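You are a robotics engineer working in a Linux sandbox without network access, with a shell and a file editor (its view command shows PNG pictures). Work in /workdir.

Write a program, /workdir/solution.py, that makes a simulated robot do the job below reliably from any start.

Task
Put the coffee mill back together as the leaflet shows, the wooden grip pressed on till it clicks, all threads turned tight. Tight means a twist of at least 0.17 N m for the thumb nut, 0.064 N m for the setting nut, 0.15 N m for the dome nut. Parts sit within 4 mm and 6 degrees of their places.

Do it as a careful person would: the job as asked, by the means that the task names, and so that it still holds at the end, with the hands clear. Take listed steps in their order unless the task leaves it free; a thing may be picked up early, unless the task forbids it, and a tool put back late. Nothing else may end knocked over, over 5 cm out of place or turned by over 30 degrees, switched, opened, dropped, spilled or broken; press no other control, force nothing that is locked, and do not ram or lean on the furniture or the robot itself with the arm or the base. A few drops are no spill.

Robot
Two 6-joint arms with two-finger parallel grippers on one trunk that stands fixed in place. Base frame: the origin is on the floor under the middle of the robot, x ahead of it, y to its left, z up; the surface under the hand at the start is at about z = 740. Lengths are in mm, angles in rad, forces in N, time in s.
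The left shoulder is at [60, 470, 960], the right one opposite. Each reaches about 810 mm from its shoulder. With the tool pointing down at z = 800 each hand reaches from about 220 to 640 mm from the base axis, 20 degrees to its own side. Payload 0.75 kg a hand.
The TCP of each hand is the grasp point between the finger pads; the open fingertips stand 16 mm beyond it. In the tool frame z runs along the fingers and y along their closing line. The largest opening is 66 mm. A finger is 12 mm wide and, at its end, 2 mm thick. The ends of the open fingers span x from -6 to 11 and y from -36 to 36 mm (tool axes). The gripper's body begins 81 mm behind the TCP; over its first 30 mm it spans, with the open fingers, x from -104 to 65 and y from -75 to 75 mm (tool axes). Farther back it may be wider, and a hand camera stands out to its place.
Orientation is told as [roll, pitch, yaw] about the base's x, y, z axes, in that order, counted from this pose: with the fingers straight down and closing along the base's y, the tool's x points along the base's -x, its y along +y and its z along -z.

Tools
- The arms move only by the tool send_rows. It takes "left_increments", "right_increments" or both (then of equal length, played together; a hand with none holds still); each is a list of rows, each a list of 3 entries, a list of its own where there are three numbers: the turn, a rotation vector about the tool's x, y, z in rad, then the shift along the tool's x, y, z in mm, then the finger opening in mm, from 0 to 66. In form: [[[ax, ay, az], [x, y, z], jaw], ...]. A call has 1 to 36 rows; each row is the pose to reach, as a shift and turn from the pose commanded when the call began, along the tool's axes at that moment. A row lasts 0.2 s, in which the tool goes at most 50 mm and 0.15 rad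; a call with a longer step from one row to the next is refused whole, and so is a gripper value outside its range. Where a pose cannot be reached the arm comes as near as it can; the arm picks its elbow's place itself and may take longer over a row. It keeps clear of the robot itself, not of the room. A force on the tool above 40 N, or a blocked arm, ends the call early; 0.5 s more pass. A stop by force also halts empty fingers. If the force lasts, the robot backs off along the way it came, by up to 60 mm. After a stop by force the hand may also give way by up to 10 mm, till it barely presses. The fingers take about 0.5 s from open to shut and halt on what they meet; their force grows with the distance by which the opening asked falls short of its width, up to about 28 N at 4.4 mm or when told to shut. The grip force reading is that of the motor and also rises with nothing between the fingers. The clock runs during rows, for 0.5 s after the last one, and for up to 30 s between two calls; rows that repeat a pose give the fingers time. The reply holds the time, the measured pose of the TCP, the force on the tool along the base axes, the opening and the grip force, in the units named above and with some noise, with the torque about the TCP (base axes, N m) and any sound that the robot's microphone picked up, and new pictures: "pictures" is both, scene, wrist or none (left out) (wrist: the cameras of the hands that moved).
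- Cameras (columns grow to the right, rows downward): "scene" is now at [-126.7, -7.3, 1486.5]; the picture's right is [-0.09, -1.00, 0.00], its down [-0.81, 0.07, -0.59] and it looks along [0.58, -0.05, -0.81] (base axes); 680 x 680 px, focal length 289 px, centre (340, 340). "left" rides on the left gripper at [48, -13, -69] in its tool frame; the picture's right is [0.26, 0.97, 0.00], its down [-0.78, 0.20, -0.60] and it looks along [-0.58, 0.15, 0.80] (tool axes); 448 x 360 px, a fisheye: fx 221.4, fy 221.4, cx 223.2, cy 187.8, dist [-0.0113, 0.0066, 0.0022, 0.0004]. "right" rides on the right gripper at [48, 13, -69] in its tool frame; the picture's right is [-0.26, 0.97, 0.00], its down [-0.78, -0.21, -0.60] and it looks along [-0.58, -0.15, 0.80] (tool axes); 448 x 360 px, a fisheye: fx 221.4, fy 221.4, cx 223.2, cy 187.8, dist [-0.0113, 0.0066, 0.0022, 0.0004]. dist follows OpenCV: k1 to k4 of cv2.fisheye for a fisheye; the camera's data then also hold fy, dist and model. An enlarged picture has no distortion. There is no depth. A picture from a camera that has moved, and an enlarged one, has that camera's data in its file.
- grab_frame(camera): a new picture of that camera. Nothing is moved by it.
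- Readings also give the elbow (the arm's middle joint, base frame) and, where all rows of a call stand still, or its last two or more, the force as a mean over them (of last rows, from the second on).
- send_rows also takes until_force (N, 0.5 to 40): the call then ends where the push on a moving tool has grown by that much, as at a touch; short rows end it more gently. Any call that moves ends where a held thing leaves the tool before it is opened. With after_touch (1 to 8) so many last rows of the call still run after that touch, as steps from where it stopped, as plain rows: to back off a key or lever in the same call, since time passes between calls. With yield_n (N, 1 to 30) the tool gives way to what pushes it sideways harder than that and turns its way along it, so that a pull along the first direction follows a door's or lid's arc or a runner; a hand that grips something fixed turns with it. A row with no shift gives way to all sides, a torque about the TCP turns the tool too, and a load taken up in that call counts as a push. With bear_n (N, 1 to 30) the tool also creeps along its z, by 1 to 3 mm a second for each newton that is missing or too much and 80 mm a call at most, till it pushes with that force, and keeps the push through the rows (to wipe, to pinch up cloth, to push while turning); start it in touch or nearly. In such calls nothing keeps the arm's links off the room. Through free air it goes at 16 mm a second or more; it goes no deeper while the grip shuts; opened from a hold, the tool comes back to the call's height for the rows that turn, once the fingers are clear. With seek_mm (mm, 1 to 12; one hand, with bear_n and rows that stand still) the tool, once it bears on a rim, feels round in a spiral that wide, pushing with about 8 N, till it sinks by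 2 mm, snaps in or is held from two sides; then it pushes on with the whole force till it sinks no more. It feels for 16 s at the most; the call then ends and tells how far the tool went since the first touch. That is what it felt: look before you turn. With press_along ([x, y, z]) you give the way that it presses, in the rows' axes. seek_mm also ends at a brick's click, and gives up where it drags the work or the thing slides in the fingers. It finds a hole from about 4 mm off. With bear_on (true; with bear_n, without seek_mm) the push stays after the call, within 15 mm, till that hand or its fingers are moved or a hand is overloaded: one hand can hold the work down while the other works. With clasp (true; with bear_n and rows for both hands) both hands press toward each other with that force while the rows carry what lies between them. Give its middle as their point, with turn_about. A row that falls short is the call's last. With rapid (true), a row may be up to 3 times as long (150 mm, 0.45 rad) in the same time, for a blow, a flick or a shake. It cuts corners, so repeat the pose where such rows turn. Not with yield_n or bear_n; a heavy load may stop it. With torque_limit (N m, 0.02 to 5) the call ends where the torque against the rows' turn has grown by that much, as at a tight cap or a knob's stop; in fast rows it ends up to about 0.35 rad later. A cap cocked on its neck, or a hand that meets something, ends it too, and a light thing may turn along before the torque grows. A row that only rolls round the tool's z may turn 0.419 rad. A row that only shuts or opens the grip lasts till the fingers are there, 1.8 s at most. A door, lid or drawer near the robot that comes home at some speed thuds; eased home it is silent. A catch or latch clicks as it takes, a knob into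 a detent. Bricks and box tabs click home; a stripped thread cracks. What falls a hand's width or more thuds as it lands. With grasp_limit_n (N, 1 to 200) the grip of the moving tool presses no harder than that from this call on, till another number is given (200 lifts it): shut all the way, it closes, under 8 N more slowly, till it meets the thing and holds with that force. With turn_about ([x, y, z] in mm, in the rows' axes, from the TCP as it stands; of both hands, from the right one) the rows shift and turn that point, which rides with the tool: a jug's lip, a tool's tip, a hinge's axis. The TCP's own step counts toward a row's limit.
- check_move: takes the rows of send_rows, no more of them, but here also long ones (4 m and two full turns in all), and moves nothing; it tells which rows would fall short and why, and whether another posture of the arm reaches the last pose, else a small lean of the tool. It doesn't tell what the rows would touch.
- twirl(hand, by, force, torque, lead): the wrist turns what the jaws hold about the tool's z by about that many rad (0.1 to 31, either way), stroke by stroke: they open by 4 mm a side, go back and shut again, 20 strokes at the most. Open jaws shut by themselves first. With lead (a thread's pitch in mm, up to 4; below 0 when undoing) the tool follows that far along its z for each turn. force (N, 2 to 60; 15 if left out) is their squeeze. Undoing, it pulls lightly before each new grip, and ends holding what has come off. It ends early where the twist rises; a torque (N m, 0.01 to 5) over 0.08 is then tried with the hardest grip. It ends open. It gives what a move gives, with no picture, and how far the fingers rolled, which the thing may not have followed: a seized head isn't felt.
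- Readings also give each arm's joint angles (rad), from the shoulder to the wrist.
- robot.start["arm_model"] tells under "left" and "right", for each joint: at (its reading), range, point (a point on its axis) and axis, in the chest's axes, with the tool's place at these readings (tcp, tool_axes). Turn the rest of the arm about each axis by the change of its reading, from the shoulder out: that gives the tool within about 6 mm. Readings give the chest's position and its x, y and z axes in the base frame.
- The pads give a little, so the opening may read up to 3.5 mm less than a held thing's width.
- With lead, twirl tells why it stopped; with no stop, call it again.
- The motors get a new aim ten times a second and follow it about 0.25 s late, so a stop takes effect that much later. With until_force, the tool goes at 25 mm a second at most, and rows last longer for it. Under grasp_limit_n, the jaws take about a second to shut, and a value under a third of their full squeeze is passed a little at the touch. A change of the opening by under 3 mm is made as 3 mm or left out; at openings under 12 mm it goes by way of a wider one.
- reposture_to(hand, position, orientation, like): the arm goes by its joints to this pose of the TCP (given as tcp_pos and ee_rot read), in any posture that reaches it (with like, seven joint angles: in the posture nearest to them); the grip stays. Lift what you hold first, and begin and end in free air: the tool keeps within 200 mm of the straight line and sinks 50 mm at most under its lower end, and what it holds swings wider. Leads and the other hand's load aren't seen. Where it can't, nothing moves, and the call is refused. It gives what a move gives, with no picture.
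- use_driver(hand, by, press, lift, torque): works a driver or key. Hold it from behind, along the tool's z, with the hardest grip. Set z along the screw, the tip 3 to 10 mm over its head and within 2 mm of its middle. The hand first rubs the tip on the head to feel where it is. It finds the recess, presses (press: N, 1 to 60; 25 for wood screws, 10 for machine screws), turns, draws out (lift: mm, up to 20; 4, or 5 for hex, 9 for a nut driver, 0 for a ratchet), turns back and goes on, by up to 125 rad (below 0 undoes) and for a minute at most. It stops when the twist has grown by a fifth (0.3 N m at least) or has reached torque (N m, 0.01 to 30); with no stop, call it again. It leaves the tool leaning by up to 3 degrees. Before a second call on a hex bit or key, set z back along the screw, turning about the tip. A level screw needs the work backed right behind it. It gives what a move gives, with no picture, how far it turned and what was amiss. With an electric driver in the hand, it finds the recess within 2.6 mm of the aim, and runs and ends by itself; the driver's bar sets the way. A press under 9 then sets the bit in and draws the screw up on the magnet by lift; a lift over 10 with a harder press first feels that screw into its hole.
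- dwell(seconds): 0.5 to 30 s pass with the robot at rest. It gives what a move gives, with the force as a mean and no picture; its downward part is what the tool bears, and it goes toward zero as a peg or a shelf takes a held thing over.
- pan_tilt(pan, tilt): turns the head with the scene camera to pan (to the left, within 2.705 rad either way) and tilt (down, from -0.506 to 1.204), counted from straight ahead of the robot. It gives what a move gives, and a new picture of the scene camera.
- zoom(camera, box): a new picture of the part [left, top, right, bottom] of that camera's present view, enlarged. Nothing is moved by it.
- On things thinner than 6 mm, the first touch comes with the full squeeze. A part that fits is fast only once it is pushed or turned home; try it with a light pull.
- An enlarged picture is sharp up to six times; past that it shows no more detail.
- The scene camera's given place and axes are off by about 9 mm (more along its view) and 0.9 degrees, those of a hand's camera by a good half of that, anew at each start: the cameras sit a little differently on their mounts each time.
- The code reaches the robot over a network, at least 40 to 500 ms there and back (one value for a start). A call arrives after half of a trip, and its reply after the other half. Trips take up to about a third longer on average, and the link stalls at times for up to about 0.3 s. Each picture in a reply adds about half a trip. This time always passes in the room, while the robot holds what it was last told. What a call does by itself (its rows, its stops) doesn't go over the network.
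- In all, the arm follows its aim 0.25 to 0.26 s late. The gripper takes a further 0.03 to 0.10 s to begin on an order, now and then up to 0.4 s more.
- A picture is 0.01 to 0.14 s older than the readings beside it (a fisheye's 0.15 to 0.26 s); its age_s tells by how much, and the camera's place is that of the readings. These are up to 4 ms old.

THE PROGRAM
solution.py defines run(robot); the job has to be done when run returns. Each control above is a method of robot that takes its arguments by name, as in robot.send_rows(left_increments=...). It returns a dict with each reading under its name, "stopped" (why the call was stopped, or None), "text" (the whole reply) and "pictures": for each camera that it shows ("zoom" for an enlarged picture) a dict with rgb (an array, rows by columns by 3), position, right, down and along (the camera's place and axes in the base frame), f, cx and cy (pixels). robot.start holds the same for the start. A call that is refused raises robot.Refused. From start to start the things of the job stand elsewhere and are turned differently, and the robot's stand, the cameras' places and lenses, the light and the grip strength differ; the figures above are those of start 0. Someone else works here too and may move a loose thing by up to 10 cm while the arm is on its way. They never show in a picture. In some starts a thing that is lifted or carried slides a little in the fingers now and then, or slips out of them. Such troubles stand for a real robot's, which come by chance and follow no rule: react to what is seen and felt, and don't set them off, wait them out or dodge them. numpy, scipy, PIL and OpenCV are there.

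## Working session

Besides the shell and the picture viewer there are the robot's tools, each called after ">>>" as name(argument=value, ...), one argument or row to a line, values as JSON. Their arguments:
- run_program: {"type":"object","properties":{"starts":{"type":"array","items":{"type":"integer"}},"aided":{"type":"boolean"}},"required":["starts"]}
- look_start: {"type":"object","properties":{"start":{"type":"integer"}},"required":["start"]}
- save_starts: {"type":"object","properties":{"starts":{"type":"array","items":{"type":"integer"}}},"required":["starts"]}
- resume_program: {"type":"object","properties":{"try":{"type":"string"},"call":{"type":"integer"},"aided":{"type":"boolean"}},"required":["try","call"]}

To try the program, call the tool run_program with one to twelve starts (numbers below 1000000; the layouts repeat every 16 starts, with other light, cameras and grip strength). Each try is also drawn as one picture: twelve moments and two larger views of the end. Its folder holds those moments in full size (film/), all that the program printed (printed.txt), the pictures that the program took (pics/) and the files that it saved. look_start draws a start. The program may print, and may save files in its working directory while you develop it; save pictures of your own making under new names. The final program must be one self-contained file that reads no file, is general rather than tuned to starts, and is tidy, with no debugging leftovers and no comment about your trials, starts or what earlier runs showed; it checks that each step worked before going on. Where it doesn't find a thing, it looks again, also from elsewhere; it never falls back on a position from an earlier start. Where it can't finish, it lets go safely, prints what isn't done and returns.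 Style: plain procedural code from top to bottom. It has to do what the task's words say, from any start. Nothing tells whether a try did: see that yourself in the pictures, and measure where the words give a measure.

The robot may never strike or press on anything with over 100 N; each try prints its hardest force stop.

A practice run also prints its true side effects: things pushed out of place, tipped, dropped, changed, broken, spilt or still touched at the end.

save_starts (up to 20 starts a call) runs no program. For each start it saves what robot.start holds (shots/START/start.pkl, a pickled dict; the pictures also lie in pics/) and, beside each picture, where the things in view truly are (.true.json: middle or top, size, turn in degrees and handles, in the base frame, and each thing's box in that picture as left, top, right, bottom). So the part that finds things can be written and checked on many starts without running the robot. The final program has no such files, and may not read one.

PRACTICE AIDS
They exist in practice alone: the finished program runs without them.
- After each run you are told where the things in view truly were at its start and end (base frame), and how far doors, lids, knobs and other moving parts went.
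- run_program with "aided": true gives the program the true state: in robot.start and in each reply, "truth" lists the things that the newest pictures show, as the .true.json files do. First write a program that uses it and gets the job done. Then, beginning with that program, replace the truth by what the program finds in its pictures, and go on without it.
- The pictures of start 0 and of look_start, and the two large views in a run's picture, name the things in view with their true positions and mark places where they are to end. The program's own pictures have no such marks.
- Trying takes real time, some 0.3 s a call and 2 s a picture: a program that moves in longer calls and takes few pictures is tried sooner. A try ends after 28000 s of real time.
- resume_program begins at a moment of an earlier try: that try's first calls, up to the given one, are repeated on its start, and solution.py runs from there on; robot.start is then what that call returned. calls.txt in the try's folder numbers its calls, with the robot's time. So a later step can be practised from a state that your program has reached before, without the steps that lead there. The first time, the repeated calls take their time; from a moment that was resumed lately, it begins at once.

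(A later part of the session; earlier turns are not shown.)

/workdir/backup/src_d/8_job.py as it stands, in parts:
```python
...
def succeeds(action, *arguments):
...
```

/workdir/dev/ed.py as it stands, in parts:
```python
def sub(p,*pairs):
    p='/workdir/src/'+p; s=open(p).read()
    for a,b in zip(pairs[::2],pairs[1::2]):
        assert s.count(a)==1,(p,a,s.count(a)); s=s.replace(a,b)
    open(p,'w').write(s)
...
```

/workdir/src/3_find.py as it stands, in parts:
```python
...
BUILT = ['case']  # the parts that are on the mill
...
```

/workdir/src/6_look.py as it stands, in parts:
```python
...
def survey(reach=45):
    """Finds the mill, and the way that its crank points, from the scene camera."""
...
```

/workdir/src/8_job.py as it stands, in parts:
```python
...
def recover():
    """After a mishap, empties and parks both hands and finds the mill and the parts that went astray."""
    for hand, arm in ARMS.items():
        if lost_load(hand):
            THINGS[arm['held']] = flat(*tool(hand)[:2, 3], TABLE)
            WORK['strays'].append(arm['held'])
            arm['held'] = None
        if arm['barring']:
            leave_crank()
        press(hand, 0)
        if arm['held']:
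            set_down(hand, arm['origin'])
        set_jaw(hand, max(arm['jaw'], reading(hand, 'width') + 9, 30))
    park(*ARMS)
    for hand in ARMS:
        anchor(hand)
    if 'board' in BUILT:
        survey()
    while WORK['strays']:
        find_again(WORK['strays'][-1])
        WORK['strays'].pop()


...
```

```bash
cd /workdir; cat src/3_find.py src/4_arm.py; cat dev/mock.py; cat dev/ed.py; cat dev/x_drop.py
```

```text
# ---------------------------------------------------------------- finding the parts

THINGS = {}  # name: pose; a name's first word is its kind
TINTS = {'case': (.2, -.19), 'board': (.13, -.02), 'tray': (.06, -.24), 'hopper': (.87, .11), 'ring': (-.21, .29),
         'bridge': (-.25, .33), 'crank': (-.25, .33), 'spindle': (-.04, .02), 'setting': (-.23, .31),
         'thumb': (-.02, -.53), 'dome': (-.17, .21), 'grip': (.04, -.24), 'spacer': (-.17, .12), 'collar': (0, -.55)}
SYMMETRY = {'case': 1, 'tray': 1, 'crank': 1, 'board': 2, 'bridge': 2}  # all other parts are round
FLATS = {'thumb': 12, 'setting': 10, 'dome': 8}
LYING = {'ring': 73, 'spindle': 96, 'spacer': 90, 'collar': 90, 'dome': 90, 'grip': 76}  # tilts once toppled
BUILT = ['case']  # the parts that are on the mill
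ON_RESTS = 'board', 'bridge', 'crank'
SEATS = {'case': flat(), 'board': flat(z=85), 'tray': flat(-12.5, 0, 9.7), 'ring': flat(z=73), 'spindle': flat(z=70),
         'hopper': flat(z=93), 'bridge': flat(z=125), 'thumb': flat(0, -50, 131), 'thumb 2': flat(0, 50, 131),
         'spacer': flat(z=131), 'setting': flat(z=143.7), 'crank': flat(z=153.7), 'collar': flat(z=167.6),
         'dome': flat(z=175.5), 'grip': flat(-70.8, -37.7, 159)}
PLAY = {kind: (aside, aside, up, lean, lean, yaw) for kind, (aside, up, lean, yaw) in {  # in mm and degrees
    'case': (1.2, .1, .02, 1), 'board': (.6, .1, .1, .6), 'tray': (20, .2, .2, 2), 'ring': (.8, .15, .2, 0),
    'spindle': (1, .2, 2, 0), 'hopper': (1.2, .2, .3, 0), 'bridge': (.6, .3, .4, .6), 'thumb': (1, 4, .3, 8),
    'spacer': (1, .3, 1, 0), 'setting': (1, 4, 1, 8), 'crank': (1.2, .7, 5, 4), 'collar': (1.5, 1, 4, 0),
    'dome': (1.5, 4, 1.5, 8), 'grip': (1, 4, 2, 0)}.items()}
# What each part goes onto, and how high above its seat it hovers, meets that thing and is let go.
ENTRIES = {'board': ('case', 88, 58.5, 2.5), 'ring': ('board', 50, 19.5, 4.5), 'spindle': ('ring', 58, 28, 2.5),
           'hopper': ('ring', 105, 5, 2.5), 'bridge': ('spindle', 86, 58, 3), 'thumb': ('case', 42, 12.5, 7),
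           'spacer': ('spindle', 80, 52, 4), 'setting': ('spindle', 68, 39.5, 8), 'crank': ('spindle', 58, 29.5, 2.5),
           'collar': ('spindle', 44, 15.5, 3), 'dome': ('spindle', 36, 9, 8), 'grip': ('crank', 46, 15.7, 6)}


def kind_of(name):
    return name.split()[0]


def surface_dots(shape, spacing=4):
    dots = [shape['corners']]
    for a, b, c in shape['corners'][shape['faces']]:
        count = int(1.5 * norm([a - b, b - c, c - a], axis=1).max() / spacing) + 1
        i, j = np.tril_indices(count + 1)
        dots.append(a + np.outer(i, b - a) / count + np.outer(j, c - b) / count)
    dots = np.vstack(dots)
    if shape is SHAPES['board']:
        dots = dots[norm(dots[:, :2], axis=1) > 20]
    return dots[np.unique(np.round(dots / spacing), axis=0, return_index=True)[1]]


DOTS = {kind: surface_dots(shape) for kind, shape in SHAPES.items()}
FINGER_DOTS = {side: surface_dots(shape) for side, shape in FINGERS.items()}


def dots_of(name, pose=None):
    return apply(THINGS[name] if pose is None else pose, DOTS[kind_of(name)])


def part(name, spread=(0, 0, 0, 0, 0, 0), pose=None):
    return piece(THINGS[name] if pose is None else pose, [(SHAPES[kind_of(name)], np.eye(4))], spread)


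def bystanders(place, *apart_from):
    """The known things near a place, as pieces that only block the sight."""
    return [part(name) for name, pose in THINGS.items()
            if name not in apart_from and norm(pose[:2, 3] - place[:2]) < 190]


def standing(name, height=TABLE, yaw=0, reach=180):
    """Upright poses of a part over the origin, in all directions that look different."""
    kind = kind_of(name)
    yaws = span(min(reach, 180 / SYMMETRY[kind]), 4) if kind in SYMMETRY else [0]
    return [flat(0, 0, height, yaw + more) for more in yaws]


def fallen(name, yaw=0):
    """Poses over the origin in which a part may lie after a fall: on its side, or leaning on something."""
    kind = kind_of(name)
    if kind in LYING:
        angles = grid(all_round(90 if kind == 'spindle' else 36), [LYING[kind]], [22.5 * (kind == 'dome')])
    else:
        angles = [(way, lean, yaw + more - way) for way, lean, more in grid(all_round(12), (6, 13, 20), span(10, 5))]
    return [frame([0, 0, TABLE - (DOTS[kind] @ axes[2]).min()], axes)
            for axes in Rotation.from_euler('ZYZ', angles, degrees=True).as_matrix()]


def loose_spread(name, pose, aside, up):
    """How far a part on the table may be from its supposed pose."""
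    askew = tilt_of(pose) > 1
    return aside, aside, up + askew, 3 * askew, 3 * askew, 6 * (askew or kind_of(name) in {**SYMMETRY, **FLATS})


def likely_places(view, name, places, lift):
    """The places where the part's middle would show in the picture, in its colour and not on a known thing."""
    kind = kind_of(name)
    middles = apply(inv(eye(view)), places + lift)
    places, middles = places[in_picture(view, middles)], middles[in_picture(view, middles)]
    if not len(places):
        return places
    alike = silhouette(view, [part(other) for other in THINGS if other != name]) == 0
    if kind != 'spindle':  # it mirrors the table
        alike &= norm(tints(view) - np.float32(TINTS[kind]), axis=2) < .6 * norm(TINTS[kind])
    width = int(np.ptp(DOTS[kind][:, 0]) * view['f'] / np.median(middles[:, 2])) + 1
    at = pixel(view, middles).astype(int)
    return places[cv2.blur(alike.astype(np.float32), (width, width))[at[:, 1], at[:, 0]] > .12]


def search(views, name, stances, around=(465, -80), reach=(260, 480)):
    """Looks for a part in any of the stances all over an area. Gives a score from 0 to 1 and the best pose."""
    kind = kind_of(name)
    step = 3 if np.ptp(DOTS[kind][:, 0]) > 60 else 2
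    area = grid(around[0] + span(reach[0], step), around[1] + span(reach[1], step), [0])
    hits = []
    for view in views:
        places = likely_places(view, name, area, [0, 0, dots_of(name, stances[0])[:, 2].mean()])
        for stance in stances if len(places) else ():
            stance = frame(dots_of(name, stance).mean(0) * [-1, -1, 0]) @ stance
            middle = np.median(places, 0)
            trial = part(name, (1, 1, 0, 0, 0, 0), frame(middle) @ stance)
            scores = agreement(view, *outline(view, [trial], 3, False)[0], (places - middle) @ eye(view)[:3, :3])
            for _ in range(3):
                best = scores.argmax()
                hits.append((scores[best], frame(places[best]) @ stance, view))
                scores[norm(places - places[best], axis=1) < 6] = -1
    results = [(0, None)]
    for _, pose, view in sorted(hits, key=lambda hit: -hit[0])[:5]:
        trial = part(name, loose_spread(name, pose, 3, 0), pose)
        fit([view], [trial, *bystanders(pose[:3, 3], name)], (3, 2))
        inside = tints(view)[cv2.erode(silhouette(view, [trial]), None) > 0]
        taken = any(norm(pose[:2, 3] - trial['pose'][:2, 3]) < 12 for other, pose in THINGS.items()
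                    if other != name and kind_of(other) != 'rest')
        if len(inside) and not taken:
            results.append((trial['score'] - max(0, norm(np.median(inside, 0) - TINTS[kind]) - .1), trial['pose']))
    return max(results, key=lambda result: result[0])


def search_any_way_up(views, name, *area):
    heights = (TABLE, TABLE + 10) if name in ON_RESTS else (TABLE,)
    score, pose = search(views, name, [stance for height in heights for stance in standing(name, height)], *area)
    if kind_of(name) in LYING:
        rival = search(views, name, fallen(name), *area)
    elif 0 < score < .8:
        rival = search(views, name, fallen(name, yaw_of(pose)), dots_of(name, pose).mean(0), (30, 30))
    else:
        return score, pose
    return rival if rival[0] > score + .07 else (score, pose)


# ---------------------------------------------------------------- the arms

SHOULDERS = {'left': np.array([60., 470, 960]), 'right': np.array([60., -470, 960])}
UPPER_ARM, FOREARM, HAND = 305.85, 300.0, 199.7
LOWEST, HIGHEST = np.array([-3, -1.2, .4, -2.2, .35, -2.6]), np.array([3, 1.41, 2.7, 2.2, 2.1, 2.6])
GIVE = np.array([5, 5, 5, 30, 30, 30]) / 1000  # rad for each N m
DOWN = np.diag([-1., 1, -1])
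ROBOT = {}  # the link to the robot and its latest readings
ARMS = {hand: dict(errors=np.zeros(9),  # of the six joint readings and of the shoulder's place
                   mount=np.eye(4),  # how the hand's camera is off its given place
                   command=None,  # the joint angles last commanded
                   goal=None,  # the joint angles that they were to bring about
                   way=np.zeros(6),  # the direction in which each joint last went, against its friction
                   bias=np.zeros(6),  # what else each joint trails by, as under a load
                   held=None,  # the name of the part in the fingers
                   grip=None,  # the tool's pose in that part's frame
                   origin=None,  # where that part was taken from
                   jaw=66.0, width=0.0, barring=False) for hand in SHOULDERS}


class Mishap(Exception):
    """A step didn't go as planned."""


def succeeds(action, *arguments):
    try:
        action(*arguments)
    except Mishap as mishap:
        print(f'Setback: {mishap}.')
        return False
    return True


def call(control, **arguments):
    try:
        reply = getattr(ROBOT['link'], control)(**arguments)
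    except ROBOT['link'].Refused as refusal:
        raise Mishap(f'{control} was refused: {refusal}') from None
    if 'left_tcp_pos' in reply:
        ROBOT['now'] = reply
    return reply


def reading(hand, what):
    return ROBOT['now'][f'{hand}_{what}']


def aim(place, yaw, tilt=0):
    """The tool's pose with the fingers tilted from straight down toward the direction yaw (degrees)."""
    return frame(place, turn([0, 0, np.radians(yaw)]) @ turn([0, -np.radians(tilt), 0]) @ DOWN)


def chain(hand, angles):
    """A point on each joint's axis, the axes, and the tool's pose."""
    axes, axis_list = np.eye(3), []
    for angle, about in zip(angles, (2, 1, 1, 2, 1, 2)):
        axis_list.append(axes[:, about])
        axes = axes @ turn(np.eye(3)[about] * angle)
    shoulder = SHOULDERS[hand]
    elbow = shoulder + UPPER_ARM * turn(axis_list[1] * angles[1])[:, 2]
    wrist = elbow + FOREARM * axis_list[3]
    points = np.array([shoulder, shoulder, elbow, wrist, wrist, wrist])
    return points, np.array(axis_list), frame(wrist + HAND * axes[:, 2], axes)


def forward(hand, angles):
    return chain(hand, angles)[2]


def inverse(hand, pose):
    wrist = pose[:3, 3] - HAND * pose[:3, 2] - SHOULDERS[hand]
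    elbow = np.arccos(min(1, (wrist @ wrist - UPPER_ARM ** 2 - FOREARM ** 2) / (2 * UPPER_ARM * FOREARM)))
    swing = np.arctan2(wrist[1], wrist[0])
    lean = np.arccos(wrist[2] / norm(wrist)) - np.arctan2(FOREARM * np.sin(elbow), UPPER_ARM + FOREARM * np.cos(elbow))
    rest = (turn([0, 0, swing]) @ turn([0, lean + elbow, 0])).T @ pose[:3, :3]
    return np.array([swing, lean, elbow, np.arctan2(rest[1, 2], rest[0, 2]), np.arccos(np.clip(rest[2, 2], -1, 1)),
                     np.arctan2(rest[2, 1], -rest[2, 0])])


def true_pose(hand, angles, errors=None):
    errors = ARMS[hand]['errors'] if errors is None else errors
    return frame(errors[6:]) @ forward(hand, angles + errors[:6])


def angles_for(hand, pose):
    errors = ARMS[hand]['errors']
    return inverse(hand, frame(-errors[6:]) @ pose) - errors[:6]


def read_pose(hand):
    return frame(reading(hand, 'tcp_pos'), Rotation.from_euler('xyz', reading(hand, 'ee_rot')).as_matrix() @ DOWN)


def joints(hand):
    return inverse(hand, read_pose(hand))


def tool(hand):
    return true_pose(hand, joints(hand))


def lag(hand, angles):
    """How far the soft joints trail their command: by friction, by the links' weight and by the load."""
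    points, axes, pose = chain(hand, angles)
    weight = np.zeros(6)
    for mass, middle, borne_by in ((.8, points[1:3].mean(0), 2), (.9, points[2:4].mean(0), 3),
                                   (.9, apply(pose, [-12, 0, -115]), 6)):
        weight[:borne_by] += (axes * np.cross(middle - points, [0, 0, -.00981 * mass])).sum(1)[:borne_by]
    friction = ARMS[hand]['way'] * [4, 3 + 1.25 * abs(weight[1]), 8, 2.6, 2.1, 5]
    return (friction - weight * [0, 2.45, 2.75, 10, 6, 0]) / 1000 + ARMS[hand]['bias']


def learn_lag(hand):
    """Takes what the arm now trails by as what it will trail by on its further way."""
    arm = ARMS[hand]
    arm['goal'] = joints(hand)
    arm['bias'] += arm['command'] - arm['goal'] - lag(hand, arm['goal'])


def anchor(hand):
    """Commands the present pose outright, so that the rows that follow start from a known command."""
    arm = ARMS[hand]
    arm.update(goal=joints(hand), way=np.zeros(6), bias=np.zeros(6))
    command = arm['goal'] + lag(hand, arm['goal'])
    pose = forward(hand, command)
    call('reposture_to', hand=hand, position=pose[:3, 3].tolist(), like=reading(hand, 'joint angles'),
         orientation=Rotation.from_matrix(pose[:3, :3] @ DOWN).as_euler('xyz').tolist())
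    arm['command'] = command


def lost_load(hand):
    return ARMS[hand]['held'] and reading(hand, 'width') < .4 * ARMS[hand]['width'] - .5


def send(hand, commands, **options):
    """Sends one row for each set of joint angles. Tells whether the torque limit among the options ended the call."""
    arm = ARMS[hand]
    for first in range(0, len(commands), 36):
        start = inv(forward(hand, arm['command']))
        steps = [change_to(start @ forward(hand, angles), np.eye(4)) for angles in commands[first:first + 36]]
        rows = [[step[3:].tolist(), step[:3].tolist(), float(arm['jaw'])] for step in steps]
        reply = call('send_rows', **{f'{hand}_increments': rows}, **options)
        arm['command'] = commands[first:first + 36][-1]
        if reply['stopped'] or 'out of reach' in reply['text']:
            arm['command'] = joints(hand)
            anchor(hand)
        if reply['stopped']:
            if 'torque' not in reply['stopped']:
                raise Mishap(reply['stopped'])
            return True
    if lost_load(hand):
        raise Mishap(f'the {arm["held"]} left the fingers')
    return False


def wait_till_still(hand):
    for _ in range(12):
        before = joints(hand)
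        call('dwell', seconds=.5)
        if np.abs(joints(hand) - before).max() < .004:
            return


def follow(hand, path, settle=True):
    """Leads the joints through a list of angles. To settle, the command ends where friction keeps them still."""
    arm, commands = ARMS[hand], []
    for angles in path:
        arm['way'] = np.clip(arm['way'] + (angles - arm['goal']) / .002, -1, 1)
        arm['goal'] = angles
        commands.append(angles + lag(hand, angles))
    if settle:
        arm['way'] = np.zeros(6)
        commands += [commands[-1], arm['goal'] + lag(hand, arm['goal'])]
    send(hand, commands)
    if np.abs(joints(hand) - arm['goal']).max() > .03:
        wait_till_still(hand)


def path_between(hand, start, end, speed, straight):
    """Joint angles, row by row, that ease from start to end at no more than speed mm a row."""
    first = forward(hand, start)
    change = change_to(forward(hand, end), first)

    def on_the_way(share):
        return inverse(hand, nudged(first, share * change)) if straight else start + share * (end - start)

    poses = [forward(hand, on_the_way(share)) for share in np.linspace(0, 1, 9)]
    steps = np.array([change_to(b, a) for a, b in zip(poses, poses[1:])])
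    rows = max(norm(steps[:, :3], axis=1).max() / speed, norm(steps[:, 3:], axis=1).max() / min(.12, speed / 170),
               np.abs(end - start).max() / 8 / .16)
    count = int(np.ceil(4 * np.pi * rows + .01))
    return [on_the_way((1 - np.cos(np.pi * (i + 1) / count)) / 2) for i in range(count)]


def move(hand, pose, speed=8, settle=True):
    follow(hand, path_between(hand, ARMS[hand]['goal'], angles_for(hand, pose), speed, True), settle)


def move_exactly(hand, pose, speed=8):
    move(hand, pose, speed)
    if np.abs(pose[:3, 3] - tool(hand)[:3, 3]).max() > 1.5:
        learn_lag(hand)
        move(hand, pose, 5)


def trim(hand, pose):
    """Brings the fingertips onto their line by the wrist alone, whose joints stick the least."""
    for _ in range(3):
        miss = apply(inv(tool(hand)) @ pose, [0, 0, 10])[:2]
        if norm(miss) < .7:
            return
        _, axes, now = chain(hand, joints(hand))
        change = np.linalg.solve((HAND + 10) * (np.cross(axes[3:5], now[:3, 2]) @ now[:3, :2]).T, miss)
        send(hand, [ARMS[hand]['command'] + np.r_[0, 0, 0, change, 0]])
        ARMS[hand]['goal'] = joints(hand)


def shift(hand, by, rows=1):
    """Shifts the command as it stands; against something solid that makes about 0.6 N for each mm."""
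    start = forward(hand, ARMS[hand]['command'])
    send(hand, [inverse(hand, frame(np.multiply(by, (i + 1) / rows)) @ start) for i in range(rows)])
    ARMS[hand]['goal'] = joints(hand)


def roll(hand, angle, rate=.4, **options):
    """Turns the wrist, clockwise as seen from behind the tool."""
    count = int(abs(angle) / rate) + 1
    start = ARMS[hand]['command']
    stopped = send(hand, [start + np.eye(6)[5] * angle * (i + 1) / count for i in range(count)], **options)
    ARMS[hand]['goal'] = joints(hand)
    return stopped


def set_jaw(hand, opening):
    ARMS[hand]['jaw'] = min(66, opening)
    send(hand, [ARMS[hand]['command']] * 2)
    return reading(hand, 'width')


def press(hand, force):
    """Bears straight down on what the tool touches, by straining the soft joints as that force does."""
    arm = ARMS[hand]
    points, axes, pose = chain(hand, joints(hand))
    give = GIVE * (axes * np.cross(pose[:3, 3] - points, [0, 0, -force / 1000])).sum(1)
    arm.update(goal=joints(hand), way=np.zeros(6), bias=np.zeros(6))
    send(hand, np.linspace(arm['command'], arm['goal'] + lag(hand, arm['goal']) + give, 4)[1:])


def glide(hand, pose, depth, point, step=1.2, force=4.0):
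    """Sinks in small steps till the tool is depth below the pose, keeping a point of the tool on its line.

    Gives False where something bears the tool with the force before it gets there.
    """
    outward = turn([0, 0, joints(hand)[0]])
    free, least, before, push = [], np.inf, np.inf, 3
    for count in range(90):
        out, aside, above = (apply(tool(hand), point) - apply(pose, point)) @ outward
        if above < -depth:
            return True
        least = min(least, above + step * count)
        late = above + step * count - least
        if late < 2 and len(free) < 8:
            free.append(reading(hand, 'force')[2])
        if late > 1.5 * force + 10 or late > force + 2.5 and reading(hand, 'force')[2] > np.median(free) + force:
            break
        least += .1
        push = min(6, push + .7) if abs(aside) > 1 and abs(aside - before) < .25 else 3  # the shoulder sticks
        before, wound = aside, 500 * (ARMS[hand]['command'][0] - joints(hand)[0])
        shift(hand, outward @ [np.clip(-.3 * out, -.2, .2) * step,
                               -.6 * aside - push * np.clip(aside / .6, -1, 1) - wound, -step])
    return False


"""Logic test with a perfect robot."""
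import sys; exec(open('/workdir/dev/lib.py').read())
LAY=pickle.load(open('/workdir/dev/layouts.pkl','rb'))
CLK=[0,0]
for h,a in pickle.load(open('/workdir/runs/044_start0/state1.pkl','rb'))['ARMS'].items(): ARMS[h]['lens']=a['lens']
def desc(T): return f"az{np.degrees(np.arctan2(T[1,1],T[0,1]))-90:.0f}/t{-np.degrees(np.arcsin(T[2,0])):.0f}"
Q={}
def joints(hand): return Q[hand].copy()
def reading(hand,what): return {'width':ARMS[hand]['jaw'] or WID[0],'force':[0,0,0],'moment':[0,0,1]}[what]
WID=[0]
def lag(h,q): return np.zeros(6)
def anchor(h): ARMS[h].update(goal=joints(h),command=joints(h))
def send(hand,commands,**k):
    P=[forward(hand,q) for q in [ARMS[hand]['command'],*commands]]
    for a,b,q in zip(P,P[1:],commands):
        d=change_to(b,a)
        if norm(d[:3])>50 or norm(d[3:])>.15 and norm(d[:3])>.01: print('  ROW TOO LONG',d)
    Cq=np.array(commands)
    if Cq[:,1].max()>1.41 or Cq[:,2].min()<.25 or Cq[:,4].min()<.15 or np.abs(Cq[:,5]).max()>2.85 or np.abs(Cq[:,3]).max()>2.6: print('  LIMIT',hand,Cq.min(0),Cq.max(0))
    ARMS[hand]['command']=Q[hand]=commands[-1]; CLK[0]+=len(commands)*.2+.8; CLK[1]+=1
    dots=obstacles(ARMS[hand]['held'],CUR[0])[::2]
    g=min(min(gaps(p,reading(hand,'width'),dots)) for p in P[::2]) if CHECK else 9
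    if 'torque_limit' in k: Q[hand][5]=0; return True
    if g<1: print('  NEAR',hand,CUR[0],round(g,1),P[-1][:3,3])
CHECK='c' in sys.argv; CUR=[None]
def hand_view(*a): CLK[0]+=4
def locate(*a): CLK[0]+=4; return True
def locate_load(*a): CLK[0]+=4; return 0
def locate_crank(*a): return THINGS['crank']
def survey(): park(*ARMS)
def locate_mill(v,*a):
    for n in BUILT: THINGS[n]=raised(seat_of(n),2.1*(kind_of(n) in FLATS and len(a)>1 and a[1][0,2]>3))
    return {n:dict(score=1,seen=100,pose=THINGS[n]) for n in BUILT}
def call(*a,**k): return {'left_moment':[0,0,1]}
ROBOT['now']={'text':'snap'}
_v=vantage
def vantage(hand,pose,marks):
    r=_v(hand,pose,marks); print('v',(r-pose)[:3,3].round().astype(int),end=''); return r
_take=take
def take(hand,name,grip,width):
    CUR[0]=name; WID[0]=width-1; print(f' {name}:{hand[0]}:{desc(THINGS[name]@grip)}',end=''); _take(hand,name,grip,width)
_lg=let_go
def let_go(hand,*a):
    n=ARMS[hand]['held']; _lg(hand,*a); print('>'+desc(tool(hand)),end='')
    if THINGS[n][2,3]<765: print(f'@{THINGS[n][0,3]:.0f},{THINGS[n][1,3]:.0f},{yaw_of(THINGS[n]):.0f}',end='')
for s in [int(a) for a in sys.argv[1:] if a.isdigit()] or range(16):
    t=time.time(); CLK[:]=0,0; THINGS.clear(); THINGS.update(from_truth(LAY[s])); BUILT[:]=['case']
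    for i,n in enumerate(n for n in SEATS if n not in THINGS): THINGS[n]=flat(330+50*i,-430,TABLE); print('(no',n,')',end='')
    THINGS['rest'] = THINGS['board'] @ flat(z=-10); THINGS['rest 2'] = THINGS['bridge'] @ flat(-27, 0, -10)
    for h in ARMS: Q[h]=inverse(h,aim([340,390*np.sign(SHOULDERS[h][1]),1020],0)); anchor(h); ARMS[h].update(held=None,jaw=66)
    print('==',s,end='')
    if 'f' in sys.argv:
        rng=np.random.default_rng(s); _po=globals().setdefault('_PO',put_on)
        def put_on(name):
            if kind_of(name) in LYING:
                tr=cKDTree(obstacles(name))
                while True:
                    F=fallen(name); P=frame([*THINGS[name][:2,3]+rng.uniform(-60,60,2),0])@F[rng.integers(len(F))]
                    if tr.query(dots_of(name,P))[0].min()>4 and dots_of(name,P)[:,0].max()<728: break
                THINGS[name]=P; print(f'\n   FELL {name} {P[0,3]:.0f},{P[1,3]:.0f} to {np.degrees(np.arctan2(P[1,2],P[0,2])):.0f}',end='')
                try: return _po(name)
                except Mishap as e: print(' MISHAP',e,end=''); THINGS[name]=flat(480,-330,TABLE)
            return _po(name)
    try:
        for _,f,*a in STEPS[1:]: f(*a)
    except Mishap as e: print('\n   MISHAP',e)
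    print(f'\n   sim {CLK[0]:.0f}s calls {CLK[1]} cpu {time.time()-t:.0f}')
def sub(p,*pairs):
    p='/workdir/src/'+p; s=open(p).read()
    for a,b in zip(pairs[::2],pairs[1::2]):
        assert s.count(a)==1,(p,a,s.count(a)); s=s.replace(a,b)
    open(p,'w').write(s)
def fn(p,name,text):
    """replace a top-level function"""
    import re
    p='/workdir/src/'+p; s=open(p).read(); a=s.index('def '+name+'('); m=re.search(r'\n\n\n|\n\n?$',s[a:]); b=a+m.start()
    open(p,'w').write(s[:a]+text.strip('\n')+s[b:] if text.strip() else s[:a]+s[b:].lstrip('\n'))

def _main(robot):
    rng = np.random.default_rng(int(abs(robot.start['left_tcp_pos'][0]) * 10))
    for _, f in STEPS[:2]: attempt(f, [])
    out = []
    for tilt in (35, 43, 49):
        for y in (-170, -80):
            for yaw in (90, 100):
                step = change_to(inv(forward('right', ARMS['right']['command'])) @ aim([225, y, 786], yaw, tilt), np.eye(4))
                mid = change_to(inv(forward('right', ARMS['right']['command'])) @ aim([300, y, 786], yaw, tilt), np.eye(4))
                _p('CHECK', tilt, y, yaw, robot.check_move(right_increments=[[s[3:].tolist(), s[:3].tolist(), 56] for s in (mid, step)])['text'][:250].replace('\n', ' ')); _D['n'] += 1
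    old = call
    for name in ['grip', 'crank', 'bridge', 'spindle', 'ring', 'hopper', 'thumb', 'thumb 2', 'spacer', 'setting', 'collar', 'dome', 'board']:
        try:
            goal = THINGS['case'] @ SEATS[name]
            hand, end = grasp(name, raised(goal, 5), tilts_for(name))
            move(hand, raised(tool(hand), 40), 10)
            if name in ('grip', 'crank'): locate_load(hand)
            def dropping(control, **k):
                if control == 'send_rows':
                    rows = k[hand + '_increments']; i = int(rng.random() * .5 * len(rows)); rows[i:] = [[a, b, 66] for a, b, _ in rows[i:]]
                    _D['h'] = apply(forward(hand, ARMS[hand]['command']), rows[i][1])[2] - (ARMS[hand]['origin'] @ ARMS[hand]['grip'])[2, 3]
                    ARMS[hand].update(jaw=66, held=None); _G['call'] = old
                return old(control, **k)
            _G['call'] = dropping
            travel(hand, raised(end, ENTRIES[kind_of(name)][1]) @ ARMS[hand]['grip'], 30)
            park(hand); call('grab_frame', camera='scene')
            T = [t for t in _D['truth'] if _N.get(t['name']) == kind_of(name)]
            if kind_of(name) == 'thumb': T = [t for t in T if norm(THINGS['thumb' if name != 'thumb' else 'thumb 2'][:2, 3] - t['centre'][:2]) > 15]
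            if T:
                t = T[0]; out.append(f"{name[:3]} h{_D['h']:.0f} z{t['foot_top_z'][0]-740:.0f} t{t.get('tilt')}"); _p('DROP', name, _D['h'], THINGS[name][:3, 3], t)
                THINGS[name] = flat(*t['centre'][:2], TABLE, t['yaw'] + 90) @ flat(0, 39 * (name == 'crank'))
            else: out.append(name[:3] + ' gone'); THINGS[name] = flat(900, 0, TABLE)
        except Mishap as e:
            out.append(f'{name}: {e}'); _D['mis'] = 0; _G['call'] = old; succeeds(recover); WORK['strays'].clear()
    print('; '.join(out))
```

```bash
cd /workdir; sed -n 100,206p src/1_shapes.py; grep -v NEAR /tmp/bash_jobs.1000/45dd23aa31cf/stdout | cut -c1-200 | head -20
```

```text
    corners = np.array(corners, float)
    shell = ConvexHull(corners)
    faces = shell.simplices.copy()
    a, b, c = corners[faces.T]
    inward = (np.cross(b - a, c - a) * shell.equations[:, :3]).sum(1) < 0
    faces[inward] = faces[inward, ::-1]
    return corners, faces


def box(x0, x1, y0, y1, z0, z1):
    return hull(grid((x0, x1), (y0, y1), (z0, z1)))


def tube(outer, inner, height):
    return lathe([(inner, 0), (outer, 0), (outer, height), (inner, height), (inner, 0)])


def prism(radius, height, sides):
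    return lathe([(0, 0), (radius, 0), (radius, height), (0, height)], sides)


def hole(radius, height, y=0):
    return lathe([(radius + .05, height + .02), (radius, height + .02), (radius, height - 1)], 32, (0, y))


def stud(side):
    return lathe([(2.9, 83.9), (2.9, 141.3), (2.1, 143.6), (0, 143.6)], 16, (0, side * 50))


def case_solids():
    solids = [box(-64.3, 64.3, -64.3, 64.3, .5, 8.3), box(-17.3, 17.3, -42.5, 42.5, 60.5, 66.9),
              box(-56.8, -48.9, -42.5, 42.5, 45.8, 83.9), box(48.9, 56.8, -42.5, 42.5, 8.7, 83.9)]
    for side in (-1, 1):
        solids += [box(-56.8, 56.8, side * 42.5, side * 56.8, 8.7, 83.9),
                   box(-56.8, 48.9, side * 30.2, side * 42.5, 8.7, 45.8), stud(side)]
    return solids


def tray_solids():
    corners, faces = lathe([(3, 45.5), (3, 54), (7.8, 55.5), (7.8, 59.6), (4, 62.6), (0, 62.6)], 16)
    return [box(-45.5, -38.7, -28.7, 28.7, 0, 33.3), box(-38.7, 61.4, 24.6, 28.4, 0, 31.3),
            box(-38.7, 61.4, -28.4, -24.6, 0, 31.3), box(57.6, 61.4, -24.6, 24.6, 0, 31.3),
            box(-38.7, 57.6, -24.6, 24.6, 0, 3.7), (corners[:, ::-1] * [-1, 1, 1] + [0, 0, 17.7], faces)]


def mesh(solids, only_edges=None):
    """Joins solids, and lists the edges between faces that aren't in one plane."""
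    starts = np.cumsum([0] + [len(corners) for corners, _ in solids])
    corners = np.vstack([corners for corners, _ in solids])
    faces = np.vstack([faces + start for (_, faces), start in zip(solids, starts)])
    a, b, c = corners[faces.T]
    normals = unit(np.cross(b - a, c - a))
    left_of = {(face[i], face[i - 2]): k for k, face in enumerate(faces.tolist()) for i in range(3)}
    edges = np.array([(i, j, k, left_of[j, i]) for (i, j), k in left_of.items()
                      if i < j and (j, i) in left_of and (not only_edges or (i, j) in only_edges)])
    bend = (normals[edges[:, 2]] * normals[edges[:, 3]]).sum(1)
    return dict(corners=corners, faces=faces, normals=normals, edges=edges[bend < .9999], sharp=bend[bend < .9999] < .6)


def fingertip(side):
    """The forked end of a finger, whose pad lies at y = 0 of the tool."""
    inner = [(9, 0, 15.7), (-1.3, 0, 15.7), (-20.2, 5.2, -36), (-10, 5.2, -36), (1.5, 2, -4.6), (12.3, 5.2, -36),
             (25.4, 5.2, -36)]
    outer = [(9, 1.1, 15.7), (-1.3, 1.1, 15.7), (-20.7, 24.4, -36), (-10, 24.4, -36), (1.5, 9, -4.6),
             (12.3, 25.1, -36), (18.4, 25.1, -36)]
    faces = [(0, 4, 1), (1, 4, 3), (1, 3, 2), (0, 5, 4), (0, 6, 5)]
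    faces += [(a + 7, c + 7, b + 7) for a, b, c in faces]
    for a in range(7):
        faces += [(a, (a + 1) % 7, (a + 1) % 7 + 7), (a, (a + 1) % 7 + 7, a + 7)]
    solid = np.array(inner + outer) * [1, side, 1], np.array(faces)[:, ::-side]
    return mesh([solid], [(0, 1), (1, 2), (3, 4), (4, 5), (0, 6), (7, 13), (8, 9), (7, 8)])


def finger_slices(sections, side=1):
    """Convex pieces of a finger, between cross sections given as (z, x from, x to, y from, y to)."""
    return [np.vstack([grid(s[1:3], s[3:], s[:1]) for s in pair]) * [1, side, 1]
            for pair in zip(sections, sections[1:])]


# Each part stands on z = 0 of its own frame. The case's front faces -x and its studs lie on the y axis.
SHAPES = {
    'case': mesh(case_solids()),
    'studs': mesh([stud(-1), stud(1)]),
    'board': mesh([box(-62, 62, -62, 62, 0, 7.4), hole(20.9, 7.4), hole(3.9, 7.4, 50), hole(3.9, 7.4, -50)]),
    'tray': mesh(tray_solids()),
    'hopper': mesh([lathe([(27.3, 0), (30.4, 0), (30.4, 7), (43.1, 31.7), (39.9, 31.7), (27.3, 7), (27.3, 0)], 48)]),
    'ring': mesh([lathe([(15.3, 0), (20.1, 0), (20.1, 19.7), (26, 19.7), (26, 24.7), (15.3, 24.7), (15.3, 0)], 40)]),
    'bridge': mesh([box(-9, 9, -61, 61, 0, 5.8), hole(4.5, 5.8), hole(3.75, 5.8, 50), hole(3.75, 5.8, -50)]),
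    'crank': mesh([tube(9.6, 4.2, 13.8), box(-5.4, 5.4, -75, -8, 0, 5.3),
                   lathe([(0, 0), (7.9, 0), (7.9, 5.3), (3.2, 5.3), (3.2, 21), (0, 21)], 20, (0, -80.2))]),
    'spindle': mesh([lathe([(0, 0), (14, 0), (14, 7), (7.1, 28), (3.9, 28), (3.9, 110.5), (3, 113), (0, 113)], 24)]),
    'setting': mesh([prism(17, 9.9, 10), hole(4.3, 9.9)]),
    'thumb': mesh([lathe([(0, 0), (6, 0), (6, 4.2), (12.5, 4.2), (12.5, 12.9), (0, 12.9)], 12), hole(3.3, 12.9)]),
    'dome': mesh([prism(12.6, 11, 8), lathe([(9.55, 11.02), (9.5, 11.02), (8.9, 13.9), (7.3, 16.4), (4.7, 18.2),
                                             (2.5, 19), (0, 19.3)], 24)]),
    'grip': mesh([lathe([(0, 0), (8.9, 0), (8.9, 20.9), (12.6, 21.9), (14.1, 23.2), (13.8, 31.7), (13, 33.5),
                         (11, 35.3), (0, 37)])]),
    'spacer': mesh([tube(8, 4.5, 11.9)]),
    'collar': mesh([tube(9, 4.4, 8)]),
    'rest': mesh([box(-42.4, 42.4, 21, 29, 0, 9.5), box(-42.4, 42.4, -29, -21, 0, 9.5),
                  box(-5.8, 5.8, -21, 21, 0, 3.5)]),
}
FINGERTIPS = {side: fingertip(side) for side in (1, -1)}
FINGER_OUTLINE = [(17, -3, 11, -1, 3), (-27, -19, 24, 3.5, 23), (-50, -28, 33, 6.3, 31), (-80, -28, 31, 7, 33)]
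FINGERS = {side: mesh([hull(piece) for piece in finger_slices(FINGER_OUTLINE, side)]) for side in (1, -1)}


   FELL ring 560,-210 to 110 ring:r:az-254/t-36>az-45/t35@480,-120,-30 ring:r:az45/t-0
   FELL spindle 414,-193 to 12 spindle:r:az12/t0>az-255/t84@460,-160,105 spindle:r:az45/t12
   FELL spacer 574,204 to -20 spacer:l:az-20/t6>az30/t6@420,140,98 spacer:l:az30/t-40>az-150/t50@420,140,-150 spacer:l:az-45/t-0
   FELL collar 515,-286 to -100 collar:r:az-100/t-40>az-240/t50@440,-20,120 collar:r:az45/t12
   FELL dome 510,-280 to -60 dome:r:az-60/t-40>az-247/t50@440,20,135 dome:l:az-67/t0
   sim 2177s calls 1012 cpu 209
   FELL ring 532,-144 to 10 ring:r:az20/t8>az86/t7@480,-40,16 ring:l:az90/t-38>az-45/t35@480,-20,-90 ring:r:az45/t12
   FELL spindle 544,-161 to 48 spindle:r:az48/t19>az-270/t19@500,-100,-90 spindle:l:az-270/t-40>az-30/t56@500,-100,-30 spindle:r:az45/t12
   FELL spacer 483,134 to 90 spacer:l:az90/t-40>az-135/t50@440,100,-135 spacer:l:az-45/t0
   FELL collar 468,-308 to 140 collar:r:az-220/t-40>az-210/t50@400,-240,150 collar:r:az30/t-0
   FELL dome 582,-288 to -70 dome:r:az-70/t6>az-60/t6@480,-200,30 dome:r:az-60/t-40>az-247/t50@480,-200,135 dome:r:az23/t0
   sim 2347s calls 1083 cpu 367
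   FELL ring 546,-206 to 140 ring:r:az-220/t-38>az-90/t35@380,-260,-90 ring:r:az30/t0
   FELL spindle 505,-252 to -68 spindle:r:az-68/t-32>az-225/t64@360,-200,135 spindle:r:az45/t0
   FELL spacer 578,131 to -50 spacer:l:az-50/t25>az60/t25@440,80,21 spacer:l:az60/t-40>az-135/t50@420,100,-135 spacer:l:az-45/t-0
   FELL collar 439,-347 to 10 collar:r:az10/t-38>az-195/t50@380,-180,180 collar:r:az45/t-0
   FELL dome 452,-243 to -100 dome:r:az-100/t-40>az-202/t50@380,-180,-180 dome:r:az23/t0
   sim 2230s calls 1035 cpu 198
   FELL ring 535,-66 to -30 ring:r:az-14/t-8>az-240/t56@440,-40,75 ring:r:az-30/t-0
   FELL spindle 518,-258 to -12 spindle:r:az-14/t-0>az-255/t84@440,-40,90 spindle:r:az45/t12
```

```bash
cd /workdir && cat > /tmp/e.py <<'E'
exec(open('/workdir/dev/ed.py').read())
sub('8_job.py', """    if 'board' in BUILT:
        survey()
""", """    if 'board' in BUILT and not succeeds(survey):
        survey(120)
""")
E
python3 /tmp/e.py; cat mk.py; ./mk.py
```

```text
#!/usr/bin/env python3
"""mk.py final | mk.py [last] [run first] [extra.py]"""
import sys,glob,base64,pickle,py_compile
src=''.join(open(f).read() for f in sorted(glob.glob('/workdir/src/[0-8]*.py')))
A=[a for a in sys.argv[1:] if not a.endswith('.py')]
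if A[:1]!=['final']:
    last=int(A[0]) if A else 99; first=0; st=''
    if len(A)>1:
        first=int(A[2]); raw=open(f'/workdir/runs/{A[1]}/state{first}.pkl','rb').read(); st=base64.b64encode(raw).decode(); print('resume',A[1],'call',pickle.loads(raw)['n'])
    src+=open('/workdir/src/9_dev.py').read()+f'_FIRST,_LAST,_STATE={first},{last},"{st}"\n'+''.join(open(a).read() for a in sys.argv[1:] if a.endswith('.py'))
open('/workdir/solution.py','w').write(src); py_compile.compile('/workdir/solution.py',doraise=True); print(len(src.split('\n')),'lines')
2010 lines
```

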